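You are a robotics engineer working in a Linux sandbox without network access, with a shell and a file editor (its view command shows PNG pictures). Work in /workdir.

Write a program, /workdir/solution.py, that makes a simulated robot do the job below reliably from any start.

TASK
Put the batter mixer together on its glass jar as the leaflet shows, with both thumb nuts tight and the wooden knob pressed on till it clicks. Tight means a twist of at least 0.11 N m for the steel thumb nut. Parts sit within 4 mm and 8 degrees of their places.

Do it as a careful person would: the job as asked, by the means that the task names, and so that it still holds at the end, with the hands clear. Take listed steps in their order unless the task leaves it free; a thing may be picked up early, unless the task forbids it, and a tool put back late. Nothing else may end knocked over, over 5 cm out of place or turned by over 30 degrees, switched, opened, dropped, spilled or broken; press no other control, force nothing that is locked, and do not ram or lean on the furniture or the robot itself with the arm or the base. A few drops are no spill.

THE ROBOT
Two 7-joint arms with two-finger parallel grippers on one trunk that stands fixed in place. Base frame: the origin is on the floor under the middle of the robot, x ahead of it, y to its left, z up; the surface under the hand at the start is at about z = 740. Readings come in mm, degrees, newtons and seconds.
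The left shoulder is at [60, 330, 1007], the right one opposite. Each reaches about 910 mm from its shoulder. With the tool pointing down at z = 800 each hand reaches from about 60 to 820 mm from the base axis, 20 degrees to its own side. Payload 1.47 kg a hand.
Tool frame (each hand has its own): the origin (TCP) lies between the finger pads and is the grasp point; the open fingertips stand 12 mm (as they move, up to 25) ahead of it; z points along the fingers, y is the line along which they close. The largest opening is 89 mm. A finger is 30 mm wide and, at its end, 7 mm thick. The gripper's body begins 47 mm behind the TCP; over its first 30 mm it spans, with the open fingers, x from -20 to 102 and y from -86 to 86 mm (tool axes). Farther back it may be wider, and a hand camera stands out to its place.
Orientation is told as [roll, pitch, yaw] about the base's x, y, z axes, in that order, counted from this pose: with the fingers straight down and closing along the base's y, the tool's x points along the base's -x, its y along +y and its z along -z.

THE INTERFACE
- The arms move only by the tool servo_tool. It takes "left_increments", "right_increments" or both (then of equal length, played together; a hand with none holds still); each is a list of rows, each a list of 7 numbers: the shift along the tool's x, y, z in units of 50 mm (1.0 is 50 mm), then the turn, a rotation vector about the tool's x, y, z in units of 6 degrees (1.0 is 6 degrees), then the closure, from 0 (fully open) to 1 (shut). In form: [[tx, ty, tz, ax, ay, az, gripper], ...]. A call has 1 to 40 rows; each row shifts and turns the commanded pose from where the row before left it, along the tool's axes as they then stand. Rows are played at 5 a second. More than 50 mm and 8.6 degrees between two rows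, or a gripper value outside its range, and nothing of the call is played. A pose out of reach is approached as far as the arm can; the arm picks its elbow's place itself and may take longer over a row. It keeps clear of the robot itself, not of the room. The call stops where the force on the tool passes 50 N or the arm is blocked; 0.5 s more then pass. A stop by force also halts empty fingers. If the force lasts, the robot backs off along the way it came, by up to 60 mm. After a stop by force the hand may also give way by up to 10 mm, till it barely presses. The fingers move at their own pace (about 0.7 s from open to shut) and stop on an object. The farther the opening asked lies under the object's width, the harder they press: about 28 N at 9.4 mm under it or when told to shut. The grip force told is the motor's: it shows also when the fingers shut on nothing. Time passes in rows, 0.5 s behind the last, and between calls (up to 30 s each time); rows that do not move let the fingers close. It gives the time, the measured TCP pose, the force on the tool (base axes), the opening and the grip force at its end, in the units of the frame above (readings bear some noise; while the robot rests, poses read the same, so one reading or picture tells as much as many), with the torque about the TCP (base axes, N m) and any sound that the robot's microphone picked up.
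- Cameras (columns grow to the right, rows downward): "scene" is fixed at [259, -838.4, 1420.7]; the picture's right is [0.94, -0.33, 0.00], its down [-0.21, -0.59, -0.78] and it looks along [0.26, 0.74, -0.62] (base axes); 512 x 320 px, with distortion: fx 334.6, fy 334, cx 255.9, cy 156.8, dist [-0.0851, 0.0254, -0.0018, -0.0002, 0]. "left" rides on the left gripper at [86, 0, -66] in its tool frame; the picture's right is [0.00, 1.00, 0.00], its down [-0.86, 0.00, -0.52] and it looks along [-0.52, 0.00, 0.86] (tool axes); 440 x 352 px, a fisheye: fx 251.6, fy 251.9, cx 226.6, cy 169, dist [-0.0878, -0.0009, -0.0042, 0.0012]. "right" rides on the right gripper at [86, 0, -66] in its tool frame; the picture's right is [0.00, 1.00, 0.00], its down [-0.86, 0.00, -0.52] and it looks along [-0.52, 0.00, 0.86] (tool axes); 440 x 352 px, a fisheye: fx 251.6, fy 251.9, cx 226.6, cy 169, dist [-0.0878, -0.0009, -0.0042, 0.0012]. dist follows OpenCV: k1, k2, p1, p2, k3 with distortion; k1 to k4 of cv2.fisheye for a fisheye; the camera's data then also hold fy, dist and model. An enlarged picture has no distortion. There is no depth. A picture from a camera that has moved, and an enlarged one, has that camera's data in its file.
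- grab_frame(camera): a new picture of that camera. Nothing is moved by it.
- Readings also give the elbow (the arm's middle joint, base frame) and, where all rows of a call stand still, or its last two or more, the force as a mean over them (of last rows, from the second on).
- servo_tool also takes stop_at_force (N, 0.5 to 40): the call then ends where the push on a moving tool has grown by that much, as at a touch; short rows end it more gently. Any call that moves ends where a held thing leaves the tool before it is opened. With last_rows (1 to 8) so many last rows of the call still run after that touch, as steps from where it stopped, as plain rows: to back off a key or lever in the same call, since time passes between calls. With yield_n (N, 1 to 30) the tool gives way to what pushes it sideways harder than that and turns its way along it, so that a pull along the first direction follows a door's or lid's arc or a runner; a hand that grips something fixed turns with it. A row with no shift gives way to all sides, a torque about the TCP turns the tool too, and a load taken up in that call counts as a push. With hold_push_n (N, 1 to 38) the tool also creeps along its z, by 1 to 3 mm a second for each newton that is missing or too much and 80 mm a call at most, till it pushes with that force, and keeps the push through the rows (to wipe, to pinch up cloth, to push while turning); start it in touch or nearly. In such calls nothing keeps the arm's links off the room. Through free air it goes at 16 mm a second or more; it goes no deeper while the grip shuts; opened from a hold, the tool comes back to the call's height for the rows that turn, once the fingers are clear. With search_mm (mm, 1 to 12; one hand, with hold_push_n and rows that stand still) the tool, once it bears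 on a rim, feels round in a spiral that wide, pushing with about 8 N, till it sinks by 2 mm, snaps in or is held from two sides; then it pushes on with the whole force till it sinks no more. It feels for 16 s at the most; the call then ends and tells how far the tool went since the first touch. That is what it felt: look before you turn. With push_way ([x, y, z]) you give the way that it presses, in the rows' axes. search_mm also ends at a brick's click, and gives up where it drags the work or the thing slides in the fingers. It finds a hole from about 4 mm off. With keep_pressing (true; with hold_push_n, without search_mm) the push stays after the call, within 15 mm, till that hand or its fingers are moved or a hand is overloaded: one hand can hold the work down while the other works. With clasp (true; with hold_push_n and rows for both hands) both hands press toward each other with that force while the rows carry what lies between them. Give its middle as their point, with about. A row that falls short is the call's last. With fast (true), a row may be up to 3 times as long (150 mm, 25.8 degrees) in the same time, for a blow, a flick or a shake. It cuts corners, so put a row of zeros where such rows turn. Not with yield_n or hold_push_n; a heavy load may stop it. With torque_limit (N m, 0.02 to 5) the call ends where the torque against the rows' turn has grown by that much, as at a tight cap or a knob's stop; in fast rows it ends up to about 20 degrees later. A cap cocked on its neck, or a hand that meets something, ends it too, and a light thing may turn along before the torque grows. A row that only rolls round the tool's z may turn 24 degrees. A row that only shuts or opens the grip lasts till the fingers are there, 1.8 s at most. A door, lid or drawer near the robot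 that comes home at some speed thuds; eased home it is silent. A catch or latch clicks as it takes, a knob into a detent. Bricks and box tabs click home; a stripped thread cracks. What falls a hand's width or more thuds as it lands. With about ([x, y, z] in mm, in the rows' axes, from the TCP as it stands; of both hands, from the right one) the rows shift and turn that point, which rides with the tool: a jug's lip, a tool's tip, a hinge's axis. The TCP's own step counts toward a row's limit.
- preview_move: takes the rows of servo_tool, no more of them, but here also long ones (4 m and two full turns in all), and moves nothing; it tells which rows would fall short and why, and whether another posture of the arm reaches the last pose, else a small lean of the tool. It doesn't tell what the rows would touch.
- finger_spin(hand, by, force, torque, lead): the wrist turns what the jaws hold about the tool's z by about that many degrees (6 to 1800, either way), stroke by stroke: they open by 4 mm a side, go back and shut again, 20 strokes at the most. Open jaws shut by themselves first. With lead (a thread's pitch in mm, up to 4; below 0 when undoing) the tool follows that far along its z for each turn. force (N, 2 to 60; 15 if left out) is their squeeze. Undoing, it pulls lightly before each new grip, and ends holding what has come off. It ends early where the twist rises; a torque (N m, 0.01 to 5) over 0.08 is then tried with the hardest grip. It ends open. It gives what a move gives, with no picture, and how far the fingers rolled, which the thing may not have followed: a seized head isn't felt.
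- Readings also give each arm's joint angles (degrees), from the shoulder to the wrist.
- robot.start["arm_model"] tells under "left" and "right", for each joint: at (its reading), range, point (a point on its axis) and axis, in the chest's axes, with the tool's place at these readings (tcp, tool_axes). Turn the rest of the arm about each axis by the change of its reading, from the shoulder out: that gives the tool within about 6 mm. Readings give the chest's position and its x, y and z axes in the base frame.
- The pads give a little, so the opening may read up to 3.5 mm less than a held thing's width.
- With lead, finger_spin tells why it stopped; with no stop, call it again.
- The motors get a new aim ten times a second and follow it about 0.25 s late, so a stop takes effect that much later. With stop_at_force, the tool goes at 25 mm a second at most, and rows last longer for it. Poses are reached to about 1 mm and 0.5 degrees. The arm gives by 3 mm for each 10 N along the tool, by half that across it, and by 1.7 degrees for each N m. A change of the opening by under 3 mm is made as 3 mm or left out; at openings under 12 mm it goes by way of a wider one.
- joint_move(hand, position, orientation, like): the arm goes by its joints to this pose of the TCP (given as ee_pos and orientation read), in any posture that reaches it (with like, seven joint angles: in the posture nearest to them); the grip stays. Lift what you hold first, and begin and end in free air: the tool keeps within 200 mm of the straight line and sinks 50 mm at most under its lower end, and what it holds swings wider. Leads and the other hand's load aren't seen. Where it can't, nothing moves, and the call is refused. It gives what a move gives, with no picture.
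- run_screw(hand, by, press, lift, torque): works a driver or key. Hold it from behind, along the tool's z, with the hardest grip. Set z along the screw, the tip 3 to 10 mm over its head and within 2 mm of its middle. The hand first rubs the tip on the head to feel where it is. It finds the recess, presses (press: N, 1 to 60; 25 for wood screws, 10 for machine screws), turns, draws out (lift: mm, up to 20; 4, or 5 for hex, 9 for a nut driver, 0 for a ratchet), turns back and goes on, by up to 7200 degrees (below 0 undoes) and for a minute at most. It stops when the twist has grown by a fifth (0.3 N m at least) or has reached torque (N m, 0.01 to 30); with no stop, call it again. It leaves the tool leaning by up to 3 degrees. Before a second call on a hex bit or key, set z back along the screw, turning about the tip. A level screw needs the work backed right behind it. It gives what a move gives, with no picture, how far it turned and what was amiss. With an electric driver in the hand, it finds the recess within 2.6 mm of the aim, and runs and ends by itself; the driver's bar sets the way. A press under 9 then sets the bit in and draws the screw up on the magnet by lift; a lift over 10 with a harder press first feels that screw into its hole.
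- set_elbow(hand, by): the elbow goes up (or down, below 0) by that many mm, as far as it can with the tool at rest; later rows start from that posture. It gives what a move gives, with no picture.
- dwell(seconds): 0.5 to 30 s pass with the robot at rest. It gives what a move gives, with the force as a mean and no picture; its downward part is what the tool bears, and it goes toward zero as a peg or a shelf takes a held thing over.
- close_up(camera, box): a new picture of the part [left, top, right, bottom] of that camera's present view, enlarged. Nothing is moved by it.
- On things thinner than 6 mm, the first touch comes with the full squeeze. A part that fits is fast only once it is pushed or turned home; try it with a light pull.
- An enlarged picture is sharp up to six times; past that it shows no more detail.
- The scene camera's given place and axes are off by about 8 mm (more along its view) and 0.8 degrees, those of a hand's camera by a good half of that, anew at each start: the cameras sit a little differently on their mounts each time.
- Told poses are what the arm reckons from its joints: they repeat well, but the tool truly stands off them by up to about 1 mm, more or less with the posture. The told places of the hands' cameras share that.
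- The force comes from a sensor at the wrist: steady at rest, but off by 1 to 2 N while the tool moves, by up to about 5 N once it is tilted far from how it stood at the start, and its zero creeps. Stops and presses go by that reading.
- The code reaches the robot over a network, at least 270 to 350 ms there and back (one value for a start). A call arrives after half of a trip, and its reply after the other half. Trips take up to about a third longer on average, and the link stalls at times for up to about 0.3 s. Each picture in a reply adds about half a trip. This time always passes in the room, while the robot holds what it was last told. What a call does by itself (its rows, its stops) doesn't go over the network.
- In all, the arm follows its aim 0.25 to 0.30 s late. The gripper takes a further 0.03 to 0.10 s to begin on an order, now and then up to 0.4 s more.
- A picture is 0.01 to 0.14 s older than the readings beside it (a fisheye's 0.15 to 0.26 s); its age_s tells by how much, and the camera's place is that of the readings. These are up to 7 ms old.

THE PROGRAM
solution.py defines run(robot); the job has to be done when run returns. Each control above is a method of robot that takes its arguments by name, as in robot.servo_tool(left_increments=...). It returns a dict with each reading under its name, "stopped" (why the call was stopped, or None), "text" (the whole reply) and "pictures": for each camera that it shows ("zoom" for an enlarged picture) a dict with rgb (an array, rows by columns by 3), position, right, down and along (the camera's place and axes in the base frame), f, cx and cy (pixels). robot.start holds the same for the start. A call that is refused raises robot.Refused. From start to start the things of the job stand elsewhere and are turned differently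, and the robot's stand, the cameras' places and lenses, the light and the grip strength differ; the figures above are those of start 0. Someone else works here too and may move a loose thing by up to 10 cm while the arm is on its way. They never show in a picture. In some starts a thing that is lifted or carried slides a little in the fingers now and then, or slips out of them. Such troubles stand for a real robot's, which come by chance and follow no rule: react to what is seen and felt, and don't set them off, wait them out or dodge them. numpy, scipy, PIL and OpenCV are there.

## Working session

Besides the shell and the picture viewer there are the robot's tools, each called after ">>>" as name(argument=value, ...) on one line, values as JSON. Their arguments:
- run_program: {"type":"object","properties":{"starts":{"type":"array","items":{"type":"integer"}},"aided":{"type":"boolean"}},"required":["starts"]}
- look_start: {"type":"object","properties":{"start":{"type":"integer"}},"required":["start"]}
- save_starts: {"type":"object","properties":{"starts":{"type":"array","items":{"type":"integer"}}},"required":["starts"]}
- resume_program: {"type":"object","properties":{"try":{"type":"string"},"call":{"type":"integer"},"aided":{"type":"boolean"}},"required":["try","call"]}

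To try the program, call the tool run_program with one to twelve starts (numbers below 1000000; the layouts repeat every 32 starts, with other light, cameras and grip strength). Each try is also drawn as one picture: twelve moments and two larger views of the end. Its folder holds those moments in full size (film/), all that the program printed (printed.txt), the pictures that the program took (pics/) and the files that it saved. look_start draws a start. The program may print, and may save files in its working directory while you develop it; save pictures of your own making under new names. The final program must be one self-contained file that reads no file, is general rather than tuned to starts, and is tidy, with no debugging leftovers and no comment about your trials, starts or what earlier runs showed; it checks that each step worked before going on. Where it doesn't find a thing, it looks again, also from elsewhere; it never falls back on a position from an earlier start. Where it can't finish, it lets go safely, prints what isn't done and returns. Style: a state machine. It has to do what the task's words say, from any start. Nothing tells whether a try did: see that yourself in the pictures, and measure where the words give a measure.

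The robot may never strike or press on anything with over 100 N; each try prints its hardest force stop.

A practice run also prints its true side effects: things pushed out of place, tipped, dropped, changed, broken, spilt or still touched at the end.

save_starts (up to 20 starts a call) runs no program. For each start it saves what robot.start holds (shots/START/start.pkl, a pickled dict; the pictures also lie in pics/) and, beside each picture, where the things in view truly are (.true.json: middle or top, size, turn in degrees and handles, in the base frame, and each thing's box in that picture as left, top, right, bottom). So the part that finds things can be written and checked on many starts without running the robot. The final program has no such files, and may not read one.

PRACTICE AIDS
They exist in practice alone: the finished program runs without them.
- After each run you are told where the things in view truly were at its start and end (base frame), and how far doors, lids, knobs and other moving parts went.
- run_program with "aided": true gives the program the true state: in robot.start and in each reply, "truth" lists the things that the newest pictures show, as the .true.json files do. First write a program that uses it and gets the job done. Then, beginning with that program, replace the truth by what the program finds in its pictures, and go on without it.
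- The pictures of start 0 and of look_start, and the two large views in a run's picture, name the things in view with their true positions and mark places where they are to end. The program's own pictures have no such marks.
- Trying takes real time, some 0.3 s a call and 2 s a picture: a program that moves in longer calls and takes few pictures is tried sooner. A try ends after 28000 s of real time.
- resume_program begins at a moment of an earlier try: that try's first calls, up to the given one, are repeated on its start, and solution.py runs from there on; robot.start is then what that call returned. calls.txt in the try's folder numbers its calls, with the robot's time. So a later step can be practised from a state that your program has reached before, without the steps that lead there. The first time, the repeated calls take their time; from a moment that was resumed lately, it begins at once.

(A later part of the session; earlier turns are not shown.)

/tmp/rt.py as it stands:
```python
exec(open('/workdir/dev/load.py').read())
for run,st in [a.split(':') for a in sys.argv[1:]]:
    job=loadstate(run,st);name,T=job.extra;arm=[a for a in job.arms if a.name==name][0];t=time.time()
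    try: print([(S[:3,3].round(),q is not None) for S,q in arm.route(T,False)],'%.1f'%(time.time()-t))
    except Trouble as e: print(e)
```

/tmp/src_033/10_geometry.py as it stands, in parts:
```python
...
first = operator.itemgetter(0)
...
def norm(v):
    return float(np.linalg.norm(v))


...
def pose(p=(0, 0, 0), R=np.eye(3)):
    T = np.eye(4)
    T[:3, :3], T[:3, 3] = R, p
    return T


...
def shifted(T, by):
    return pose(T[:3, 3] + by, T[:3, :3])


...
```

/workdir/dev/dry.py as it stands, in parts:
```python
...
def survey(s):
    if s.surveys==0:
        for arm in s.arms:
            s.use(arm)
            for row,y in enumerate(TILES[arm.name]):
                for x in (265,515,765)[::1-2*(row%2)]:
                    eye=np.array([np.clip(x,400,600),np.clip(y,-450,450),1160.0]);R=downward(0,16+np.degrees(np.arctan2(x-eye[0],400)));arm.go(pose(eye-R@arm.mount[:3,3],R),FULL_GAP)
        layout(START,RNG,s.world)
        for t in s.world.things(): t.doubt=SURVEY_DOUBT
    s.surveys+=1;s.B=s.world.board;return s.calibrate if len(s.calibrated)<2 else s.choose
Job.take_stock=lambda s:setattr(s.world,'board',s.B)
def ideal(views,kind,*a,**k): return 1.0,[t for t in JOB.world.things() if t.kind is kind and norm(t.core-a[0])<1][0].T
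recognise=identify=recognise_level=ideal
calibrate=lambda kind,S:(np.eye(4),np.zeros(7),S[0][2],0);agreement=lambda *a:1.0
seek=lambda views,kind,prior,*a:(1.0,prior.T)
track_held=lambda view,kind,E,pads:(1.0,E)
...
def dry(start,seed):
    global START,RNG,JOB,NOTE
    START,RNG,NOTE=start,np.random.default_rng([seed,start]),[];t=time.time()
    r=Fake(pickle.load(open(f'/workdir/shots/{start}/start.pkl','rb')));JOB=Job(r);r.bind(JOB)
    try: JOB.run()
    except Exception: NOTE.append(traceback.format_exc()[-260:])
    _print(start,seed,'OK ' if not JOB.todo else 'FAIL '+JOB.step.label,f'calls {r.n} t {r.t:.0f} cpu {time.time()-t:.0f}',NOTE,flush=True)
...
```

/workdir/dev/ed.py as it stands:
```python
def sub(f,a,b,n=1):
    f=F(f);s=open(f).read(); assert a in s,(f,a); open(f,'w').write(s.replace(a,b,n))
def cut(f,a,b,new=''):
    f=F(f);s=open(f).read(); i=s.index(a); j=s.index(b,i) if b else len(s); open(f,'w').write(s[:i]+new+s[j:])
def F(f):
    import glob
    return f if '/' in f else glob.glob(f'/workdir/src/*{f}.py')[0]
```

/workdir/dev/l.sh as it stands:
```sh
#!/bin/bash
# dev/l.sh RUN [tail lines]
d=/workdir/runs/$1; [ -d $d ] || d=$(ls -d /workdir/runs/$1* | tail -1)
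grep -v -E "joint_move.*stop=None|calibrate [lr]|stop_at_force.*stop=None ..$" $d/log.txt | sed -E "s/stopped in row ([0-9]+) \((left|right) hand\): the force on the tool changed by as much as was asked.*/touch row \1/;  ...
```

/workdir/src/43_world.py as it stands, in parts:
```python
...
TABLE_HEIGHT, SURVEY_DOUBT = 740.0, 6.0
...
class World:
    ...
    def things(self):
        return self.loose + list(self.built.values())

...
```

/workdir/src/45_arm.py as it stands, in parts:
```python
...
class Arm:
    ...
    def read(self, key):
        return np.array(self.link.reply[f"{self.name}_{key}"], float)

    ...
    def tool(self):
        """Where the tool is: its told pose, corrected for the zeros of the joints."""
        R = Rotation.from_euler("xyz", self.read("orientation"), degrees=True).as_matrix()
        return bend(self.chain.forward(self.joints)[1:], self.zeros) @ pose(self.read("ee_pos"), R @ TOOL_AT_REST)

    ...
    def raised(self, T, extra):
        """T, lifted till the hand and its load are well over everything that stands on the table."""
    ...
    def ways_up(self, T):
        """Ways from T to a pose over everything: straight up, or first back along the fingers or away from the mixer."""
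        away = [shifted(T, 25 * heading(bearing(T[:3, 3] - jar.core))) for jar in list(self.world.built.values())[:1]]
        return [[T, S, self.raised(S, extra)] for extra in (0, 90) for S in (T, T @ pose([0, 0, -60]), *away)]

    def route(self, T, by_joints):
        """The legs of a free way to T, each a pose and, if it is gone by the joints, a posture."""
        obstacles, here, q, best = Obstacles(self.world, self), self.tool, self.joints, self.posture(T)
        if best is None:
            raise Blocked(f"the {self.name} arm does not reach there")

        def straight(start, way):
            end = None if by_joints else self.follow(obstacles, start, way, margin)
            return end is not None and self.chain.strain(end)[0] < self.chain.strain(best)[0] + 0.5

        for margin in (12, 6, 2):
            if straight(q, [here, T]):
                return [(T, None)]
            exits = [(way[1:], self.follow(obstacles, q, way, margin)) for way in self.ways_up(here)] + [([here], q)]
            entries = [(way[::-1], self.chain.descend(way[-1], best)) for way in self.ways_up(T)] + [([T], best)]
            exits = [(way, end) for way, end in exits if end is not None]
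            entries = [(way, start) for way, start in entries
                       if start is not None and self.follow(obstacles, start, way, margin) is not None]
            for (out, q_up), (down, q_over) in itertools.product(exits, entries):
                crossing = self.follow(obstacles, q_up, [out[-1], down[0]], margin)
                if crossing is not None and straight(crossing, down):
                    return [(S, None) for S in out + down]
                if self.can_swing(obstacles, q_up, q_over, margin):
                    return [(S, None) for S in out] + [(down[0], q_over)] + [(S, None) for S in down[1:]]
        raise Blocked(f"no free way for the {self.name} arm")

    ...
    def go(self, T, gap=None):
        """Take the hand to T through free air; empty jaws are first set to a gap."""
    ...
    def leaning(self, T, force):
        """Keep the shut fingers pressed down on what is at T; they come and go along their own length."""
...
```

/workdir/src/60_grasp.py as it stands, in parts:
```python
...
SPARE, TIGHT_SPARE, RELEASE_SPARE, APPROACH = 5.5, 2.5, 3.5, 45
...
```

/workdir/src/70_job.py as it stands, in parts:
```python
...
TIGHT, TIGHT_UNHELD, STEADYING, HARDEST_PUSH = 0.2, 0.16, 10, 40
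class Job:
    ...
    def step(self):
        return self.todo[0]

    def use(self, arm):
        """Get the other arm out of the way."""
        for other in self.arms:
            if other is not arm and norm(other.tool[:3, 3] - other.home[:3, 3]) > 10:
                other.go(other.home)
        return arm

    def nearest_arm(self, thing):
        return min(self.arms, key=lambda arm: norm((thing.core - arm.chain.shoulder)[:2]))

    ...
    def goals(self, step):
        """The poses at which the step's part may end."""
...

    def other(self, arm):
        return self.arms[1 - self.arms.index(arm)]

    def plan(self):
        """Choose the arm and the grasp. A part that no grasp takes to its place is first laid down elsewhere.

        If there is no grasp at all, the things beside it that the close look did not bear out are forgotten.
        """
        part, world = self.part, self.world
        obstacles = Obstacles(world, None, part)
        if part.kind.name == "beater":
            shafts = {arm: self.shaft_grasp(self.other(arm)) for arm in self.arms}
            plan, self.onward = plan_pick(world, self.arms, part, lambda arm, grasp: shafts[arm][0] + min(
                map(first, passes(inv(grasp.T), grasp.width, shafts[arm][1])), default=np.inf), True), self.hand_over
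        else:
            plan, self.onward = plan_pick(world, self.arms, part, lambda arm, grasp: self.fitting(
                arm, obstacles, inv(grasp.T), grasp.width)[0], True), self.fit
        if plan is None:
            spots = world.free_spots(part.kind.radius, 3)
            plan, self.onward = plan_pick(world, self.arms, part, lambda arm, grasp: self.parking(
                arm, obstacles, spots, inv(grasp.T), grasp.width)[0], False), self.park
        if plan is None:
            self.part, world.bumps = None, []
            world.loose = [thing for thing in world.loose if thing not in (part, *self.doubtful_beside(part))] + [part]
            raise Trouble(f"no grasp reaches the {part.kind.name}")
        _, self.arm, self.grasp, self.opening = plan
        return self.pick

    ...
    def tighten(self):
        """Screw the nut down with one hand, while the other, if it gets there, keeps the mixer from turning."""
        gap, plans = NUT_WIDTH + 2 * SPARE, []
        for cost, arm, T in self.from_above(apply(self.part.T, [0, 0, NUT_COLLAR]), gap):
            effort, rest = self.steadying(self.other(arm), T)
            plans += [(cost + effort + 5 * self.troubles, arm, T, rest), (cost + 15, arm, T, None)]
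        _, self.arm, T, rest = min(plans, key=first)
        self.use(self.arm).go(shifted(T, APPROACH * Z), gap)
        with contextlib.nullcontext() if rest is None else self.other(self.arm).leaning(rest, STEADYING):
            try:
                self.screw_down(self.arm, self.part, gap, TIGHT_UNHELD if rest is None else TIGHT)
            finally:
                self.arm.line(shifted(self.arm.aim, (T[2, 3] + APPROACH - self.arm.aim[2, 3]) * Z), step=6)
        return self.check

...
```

```bash
cd /workdir; for s in 16 15 29 23; do echo "--- $s"; dev/l.sh 034_start$s 900 170 | grep -E "plan (left|right).*gcost|held.*beater|take.*beater|park|^!!" | head -16; done; dev/l.sh 034_start16 2000 200 | tail -22
```

```text
--- 16
 plan left cost 5.8 gcost 2.6 tilt 2 side -105 pitch 105 g [-35.04 0. 41. ] room 23.7 open 11 1.4s
 fit23 take l beater a=0.44 core [609.97 260.06 771.11] tilt 106.8 yaw 72.1 d [0.12 0.37 -0.13] r [0.08 -0.49 -0.2 ]
 fit24 held l beater a=0.40 core [609.82 260.09 815.78] d [0.18 0.01 0.16] r [0.04 -0.4 0.06]
 fit25 held l beater a=0.58 core [435.12 94.51 889.13] d [-0.09 -0.18 -0.24] r [0.12 0.21 -0.13]
 fit26 take r beater a=0.55 core [435.25 94.87 889.77] tilt 49.1 yaw -89.5 d [0.13 0.36 0.64] r [-0.82 0.09 0.14]
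 fit27 held r beater a=0.56 core [435.34 94.87 889.8 ] d [-0.18 -0.08 -0.13] r [-0.1 0.22 -0.01]
 fit30 held r beater a=0.48 core [549.35 46.85 936.33] d [-0.03 0.04 0.53] r [-0.02 0.43 0.21]
 plan left cost 5.6 gcost 2.6 tilt 24 side -98 pitch 75 g [0. 35.04 49. ] room 7.6 open 11 0.3s
 fit35 take l beater a=0.49 core [716.88 74.39 760.31] tilt 92.8 yaw 177.5 d [-0.25 -0.56 -0.05] r [-0.74 -0.98 0.05]
 fit36 held l beater a=0.56 core [716.01 74.33 804.68] d [-0.31 0.05 -0.05] r [-0.04 -0.22 -0.01]
 fit37 held l beater a=0.58 core [435.13 91.15 885.15] d [-0.23 0.02 0. ] r [-0.01 0.15 0.08]
 fit38 take r beater a=0.56 core [434.65 91.27 886.35] tilt 35.4 yaw 1.1 d [-0.48 0.13 1.21] r [-0.11 -0.94 1.24]
 fit39 held r beater a=0.58 core [434.58 90.82 885.63] d [-0.24 -0.05 0.23] r [-0.01 0.11 -0.45]
 fit41 held r beater a=0.56 core [548.52 -4.72 937.89] d [-0.07 0.03 0.16] r [-0.01 -0.09 0.87]
 plan left cost 1.7 gcost 1.1 tilt 0 side 38 pitch 0 g [0. 9. 33.] room 30.0 open 11 3.0s
 plan left cost 11.6 gcost 4.5 tilt 45 side -104 pitch 45 g [-7.32 2.38 30.66] room 5.3 open 11 3.9s
--- 15
 plan left cost 12.4 gcost 6.7 tilt 18 side -3 pitch 105 g [-10.14 17.57 90.56] room 9.0 open 11 1.9s
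 fit22 take l beater a=0.47 core [691.22 -13.38 766.38] tilt 92.7 yaw 85.8 d [0.11 1.15 -0.23] r [-0.42 0.19 -0.23]
 fit23 held l beater a=0.40 core [691.34 -11.74 811.37] d [-0.06 -0.1 0.17] r [-0.04 0.12 0.4 ]
== #98 t=277 real=387 beater 1: park
 plan right cost 3.4 gcost 0.0 tilt 3 side -155 pitch 90 g [-14.71 14.71 45. ] room 26.8 open 11 0.8s
 fit25 take r beater a=0.54 core [444.16 66.2 766.9 ] tilt 92.0 yaw 116.3 d [1.44 -0.79 0.15] r [0.33 -0.84 -0.37]
 fit26 held r beater a=0.50 core [444.92 66.65 812.34] d [-0.05 -0.06 -0.17] r [0.01 0.11 -1.36]
 fit27 held r beater a=0.55 core [447.48 53.55 889.69] d [0.1 0.04 0.06] r [0.02 -0.08 0.06]
 fit28 take l beater a=0.56 core [446.76 54.03 888.9 ] tilt 50.4 yaw 147.7 d [-0.71 0.48 -0.79] r [-0.46 0.14 0.16]
 fit29 held l beater a=0.61 core [447.5 54. 887.9] d [-0.11 0.12 0.4 ] r [0.03 0.22 0.37]
 fit32 held l beater a=0.40 core [548.9 -3.68 938.16] d [-0.3 -0.07 -0.05] r [0.06 0.2 -0.16]
 plan left cost 1.4 gcost 0.0 tilt 2 side 62 pitch 105 g [-5.36 0. 43.56] room 27.4 open 11 0.7s
 fit36 take l beater a=0.44 core [639.15 325.79 771.69] tilt 106.8 yaw -119.6 d [0.22 0.35 0.23] r [-0.03 0.66 0.04]
 fit37 held l beater a=0.50 core [639.05 326. 816.93] d [-0.19 0.09 0.38] r [-0.17 0.2 0.02]
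 fit38 held l beater a=0.54 core [447.84 80.58 890.36] d [0.77 -0.05 -0.06] r [0.02 1.37 0.12]
 fit39 take r beater a=0.62 core [447.59 79.6 889.77] tilt 49.5 yaw -91.6 d [-0.24 -0.97 -0.59] r [1.01 0.58 -0.24]
--- 29
 plan left cost 3.2 gcost 0.0 tilt 12 side 91 pitch 105 g [-14.55 14.55 43.29] room 30.0 open 11 1.3s
 fit22 take l beater a=0.21 core [664.62 265.89 758.27] tilt 93.3 yaw 3.7 d [-1.71 -2.01 0.18] r [-0.11 0.29 0.12]
!! ['pick', 'take'] the beater has been moved
 plan left cost 6.9 gcost 2.6 tilt 18 side 90 pitch 90 g [-35.57 0. 45. ] room 30.0 open 11 0.5s
 fit24 take l beater a=0.46 core [666.87 265.97 758.62] tilt 92.7 yaw 8.2 d [0.1 -1.12 0.03] r [-0.45 -0.32 -0.09]
 fit25 held l beater a=0.37 core [666.76 265. 803.91] d [0.12 -0.16 0.13] r [0.05 0.11 -0.17]
 fit26 held l beater a=0.33 core [423.07 311.4 886.51] d [0.4 -0.14 0.18] r [0.06 -0.02 -0.12]
 fit27 take r beater a=0.48 core [423.75 310.94 886.61] tilt 34.7 yaw -90.2 d [0.68 -0.46 0.1 ] r [-0.47 -0.24 0.01]
 fit28 held r beater a=0.39 core [423.84 310.19 885.72] d [0.14 -0.01 -0.07] r [0.15 -0.41 -0.2 ]
 fit31 held r beater a=0.50 core [498.96 -5.78 931.9 ] d [-4.69 -0.21 5.68] r [-0.08 3.23 0.07]
 plan right cost 5.1 gcost 2.5 tilt 18 side 126 pitch 75 g [-18.5 18.5 60.63] room 5.7 open 11 1.1s
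 fit35 take r beater a=0.41 core [638.47 -26.88 765.75] tilt 92.4 yaw 37.6 d [0.04 -0.54 0.16] r [0.22 -0.36 0.12]
 fit36 held r beater a=0.39 core [638.91 -27.56 810.47] d [-0.16 -0.23 0.34] r [0.07 0.23 0.08]
 fit37 held r beater a=0.47 core [419.05 -218.31 885.14] d [0.47 0.05 0.03] r [0.01 0. 0.15]
 fit38 take l beater a=0.58 core [417.87 -219.35 885.5 ] tilt 35.2 yaw 138.5 d [-1.18 -1.05 0.36] r [-0.26 -1.67 -1.37]
 fit39 held l beater a=0.57 core [417.9 -219.26 885.04] d [-0.23 0. 0.11] r [0.08 0.22 0.67]
--- 23
 plan left cost 3.0 gcost 0.0 tilt 3 side -1 pitch 90 g [-5.55 0. 45. ] room 30.0 open 11 3.2s
 fit23 take l beater a=0.49 core [487.26 328.53 771.68] tilt 93.6 yaw 163.9 d [-0.07 0.91 -0.47] r [0.46 0.32 0.12]
 fit24 held l beater a=0.64 core [486.92 327.28 816.72] d [-0.26 0.05 0.53] r [0.23 0.44 0.1 ]
 fit25 held l beater a=0.57 core [361.12 -290.9 889.57] d [0.47 0.1 -0.11] r [-0.01 -0.38 0.55]
 fit26 take r beater a=0.35 core [361.07 -291.09 890.2 ] tilt 50.5 yaw -90.0 d [-0.05 -0.19 0.63] r [0.44 0.01 -0.25]
 fit27 held r beater a=0.53 core [361.4 -290.76 890.03] d [0.46 -0.09 0.23] r [0.01 -0.65 0.72]
 fit30 held r beater a=0.51 core [451.57 94.53 937.26] d [0.27 -0.05 -0.15] r [-0.1 -0.17 0.39]
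 plan left cost 10.0 gcost 2.5 tilt 15 side -66 pitch 75 g [-18.5 18.5 60.63] room 1.6 open 5 0.7s
 fit34 take l beater a=0.48 core [634.52 217.8 756.37] tilt 90.1 yaw -156.3 d [0.29 0.19 0.42] r [-0.42 0.46 -0.3 ]
 fit35 held l beater a=0.52 core [634.68 218.36 800.79] d [0.03 -0.11 0.25] r [-0.02 -0.21 -0.26]
 fit36 held l beater a=0.62 core [331.81 127.75 886.3 ] d [0.31 -0.04 0.04] r [0.17 0.08 -0.08]
 fit37 take r beater a=0.51 core [333.16 126.86 886.58] tilt 35.0 yaw -40.6 d [1.34 -0.89 0.28] r [0.06 0.41 -0.97]
 fit38 held r beater a=0.50 core [333.09 126.68 886.19] d [-0.08 -0.07 -0.18] r [0.03 -0.17 0.56]
 fit40 held r beater a=0.63 core [449.72 42.89 937.14] d [0.07 0.02 0.2 ] r [-0.08 -0.32 0.06]
 plan right cost 2.3 gcost 1.1 tilt 0 side 47 pitch 0 g [0. 9. 33.] room 30.0 open 11 3.1s
 plan left cost 5.8 gcost 3.5 tilt 0 side -175 pitch 0 g [0. 0. 27.88] room 12.9 open 11 4.0s
 refused joint_move was refused: it found no way there; nothing moved
 fit126 inspect r bridged plate a=0.76 core [566.42 20.54 868.05] tilt 0.6 yaw -90.8 d [-1.13 -0.29 0.36] r [-0.1 0. 0.15]
 fit127 locate r crank a=0.80 core [552.25 20.93 915.18] tilt 2.0 yaw 179.7 d [0.27 0.1 -0.34] r [-0.03 2.03 -0.16]
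 refused joint_move was refused: it found no way there; nothing moved
 fit128 held r knob a=0.64 core [528.03 20.63 966.44] d [0.25 0.02 -0.1 ] r [0. -0.33 -0.39]
== #749 t=2016 real=3749 knob: check
 fit129 inspect r bridged plate a=0.73 core [566.58 20.27 867.84] tilt 0.4 yaw -90.9 d [0.27 0.17 -0.21] r [0.2 0. -0.11]
 fit130 locate r knob a=0.81 core [528.34 20.03 939.87] tilt 2.6 yaw -26.0 d [0.28 -0.8 -4.02] r [1.35 -2.27 4.7 ]
== #756 t=2025 real=3759 knob: press
 #766 off left [-0.34 -1.16 3.86] 0.4 at [527.34 20.08 974.33] [] 
 #767 off left [-0.74 -1.56 5.66] 0.5 at [527.34 20.08 971.33] [] 
 #768 off left [-0.54 -1.76 7.97] 0.7 at [527.34 20.08 968.33] [] [28.6 16.9 5.8 94.1 -1.4 68.5 -100.5]
 #769 off left [0.06 -2.06 10.27] 0.8 at [527.34 20.08 965.33] [] [28.6 17. 5.8 94.2 -1.4 68.2 -100.5]
 #770 left {} pos [528. 18.6 973.2] F [-2.3 0.7 16.7] M [0.22 -0.01 -0.02] gap 0.0 stop=None ['heard: snap']
 #770 off left [1.06 -1.66 10.87] 0.8 at [527.34 20.08 962.33] [] [28.6 17. 5.7 94.5 -1.5 67.8 -100.5]
== #771 t=2066 real=3833 knob: check
 #773 off left [0.05 0.38 -1.8 ] 0.3 at [557.47 8.02 1025.65] [] 
 fit131 inspect l bridged plate a=0.72 core [566.83 19.76 868.03] tilt 0.5 yaw -90.8 d [0.51 0.26 0.2 ] r [-0.17 -0.17 0.1 ]
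 fit132 locate l knob a=0.77 core [528.78 18.62 938.65] tilt 2.8 yaw -20.2 d [0.52 -1.83 -5.69] r [1.48 -2.37 5.78]
== #778 t=2073 real=3843 end: choose
== #778 t=2073 real=3843 end: finish
 #779 off left [2.62 1.69 -0.72] 0.3 at [400. 561.04 1100. ] [] 
```

```bash
cd /workdir; cat > /tmp/e.py <<'E'
exec(open('/workdir/dev/ed.py').read())
cut('arm','''        """Ways from T to a pose over everything''','''    def route''','''        """Ways from T to a pose over everything: straight up, or first back along the fingers."""
        backed = [T @ pose([0, 0, -back]) for back in (0, 60, 25)]
        return [[T, S, self.raised(S, extra)] for extra in (0, 90) for S in backed]

''')
cut('job','''        """Get the other arm out of the way."""''','''    def nearest_arm''','''        """Get the other arm out of the way. If this one hems it in, this one goes first."""
        other = self.other(arm)
        if norm(other.tool[:3, 3] - other.home[:3, 3]) > 10:
            try:
                other.go(other.home)
            except Blocked:
                arm.go(arm.home)
                other.go(other.home)
        return arm

    def other(self, arm):
        return self.arms[1 - self.arms.index(arm)]

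''')
sub('job','''    def other(self, arm):
        return self.arms[1 - self.arms.index(arm)]

    def plan(self):''','''    def plan(self):''')
sub('/workdir/dev/dry.py',"        for t in s.world.things(): t.doubt=SURVEY_DOUBT\n","""        for t in s.world.things(): t.doubt=SURVEY_DOUBT
        if os.environ.get('NUTS'):
            s.calibrated={'left','right'};s.todo=s.todo[:9]
            while s.step.kind!='thumb nut':
                t=[t for t in s.world.loose if t.kind.name==s.step.kind][0];s.world.loose.remove(t);t.T=s.goals(s.step)[0];t.doubt=0;s.world.built[s.todo.pop(0).label]=t
            s.world.built['jar'].doubt=0
""")
E
python3 /tmp/e.py; export OMP_NUM_THREADS=1; python3 /tmp/rt.py 034_start31:404_blocked; cp src/70_job.py /tmp/job_a.py; NUTS=1 timeout 280 python3 dev/dry.py 1 20 25 26 1 10 0 | cut -c1-260 &
NUTS=1 timeout 280 python3 dev/dry.py 2 20 25 24 11 9 27 | cut -c1-260; wait
```

```text
[(array([672.,  81., 849.]), False), (array([617., 104., 988.]), False), (array([ 553.,   70., 1059.]), False), (array([ 553.,   70., 1059.]), False), (array([ 553.,   70., 1059.]), False)] 0.3
20 2 OK  calls 117 t 255 cpu 16 ['held', 'held']
25 2 OK  calls 120 t 258 cpu 15 ['held', 'held']
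24 2 OK  calls 119 t 253 cpu 15 ['held', 'held']
11 2 OK  calls 120 t 252 cpu 13 ['held', 'held']
9 2 OK  calls 120 t 270 cpu 17 ['held', 'held']
27 2 OK  calls 116 t 252 cpu 13 ['held', 'held']
20 1 OK  calls 123 t 262 cpu 17 ['held', 'held']
25 1 OK  calls 120 t 258 cpu 15 ['held', 'held']
26 1 OK  calls 131 t 285 cpu 18 ['!!thumb nut 1:tighten.__enter__:no free way for the left arm', 'held', 'held']
1 1 OK  calls 120 t 265 cpu 16 ['held', 'held']
10 1 OK  calls 119 t 263 cpu 12 ['held', 'held']
0 1 OK  calls 117 t 250 cpu 12 ['held', 'held']
```

```bash
cd /workdir; cat > /tmp/e.py <<'E'
exec(open('/workdir/dev/ed.py').read())
sub('job','''        self.use(self.arm).go(shifted(T, APPROACH * Z), gap)
        with contextlib.nullcontext() if rest is None else self.other(self.arm).leaning(rest, STEADYING):
            try:''','''        helper = self.use(self.arm if rest is None else self.other(self.arm))
        with contextlib.nullcontext() if rest is None else helper.leaning(rest, STEADYING):
            self.arm.go(shifted(T, APPROACH * Z), gap)
            try:''')
E
python3 /tmp/e.py; export OMP_NUM_THREADS=1; NUTS=1 timeout 280 python3 dev/dry.py 1 20 25 26 1 10 0 | cut -c1-260 &
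NUTS=1 timeout 280 python3 dev/dry.py 2 20 25 24 11 9 27 | cut -c1-260; wait
```

```text
20 2 OK  calls 115 t 255 cpu 14 ['held', 'held']
25 2 OK  calls 121 t 261 cpu 14 ['held', 'held']
24 2 OK  calls 119 t 258 cpu 13 ['held', 'held']
11 2 OK  calls 120 t 253 cpu 13 ['held', 'held']
9 2 OK  calls 119 t 260 cpu 17 ['held', 'held']
27 2 OK  calls 119 t 266 cpu 15 ['held', 'held']
20 1 OK  calls 125 t 267 cpu 16 ['held', 'held']
25 1 OK  calls 121 t 261 cpu 14 ['held', 'held']
26 1 OK  calls 120 t 269 cpu 15 ['held', 'held']
1 1 OK  calls 121 t 276 cpu 15 ['held', 'held']
10 1 OK  calls 120 t 263 cpu 13 ['held', 'held']
0 1 OK  calls 118 t 254 cpu 14 ['held', 'held']
```

```bash
cd /workdir && cat build.sh && ./build.sh '{"troubles":12}' && wc -l src/*.py solution.py && ls runs | tail -20 && df -h /workdir /tmp && free -m
```

```text
#!/bin/bash
# ./build.sh '{"stop":"plate"}'  -> dev build;  ./build.sh final -> clean build
cd /workdir
if [ "$1" = final ]; then cat src/*.py > solution.py; else (cat src/*.py; echo "CFG = ${1:-{\}}"; cat dev/debug.py) > solution.py; fi
python3 -m py_compile solution.py && rm -rf __pycache__ && wc -l solution.py
2301 solution.py
    13 src/00_head.py
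    85 src/10_geometry.py
   106 src/20_shape.py
   156 src/25_parts.py
   319 src/30_vision.py
   159 src/35_survey.py
    88 src/40_kin.py
    57 src/42_hand.py
   117 src/43_world.py
   324 src/45_arm.py
   165 src/60_grasp.py
   575 src/70_job.py
  2301 solution.py
  4465 total
030_start6
030_start7
031_start2
032_start11
033_start12
033_start13
033_start14
033_start15
033_start16
033_start20
033_start23
033_start5
034_start14
034_start15
034_start16
034_start20
034_start23
034_start29
034_start31
034_start5
Filesystem      Size  Used Avail Use% Mounted on
/dev/vda        252G  6.2G   75G   8% /
/dev/vda        252G  6.2G   75G   8% /
               total        used        free      shared  buff/cache   available
Mem:            3984         327        3725          13         111        3656
Swap:              0           0           0
```

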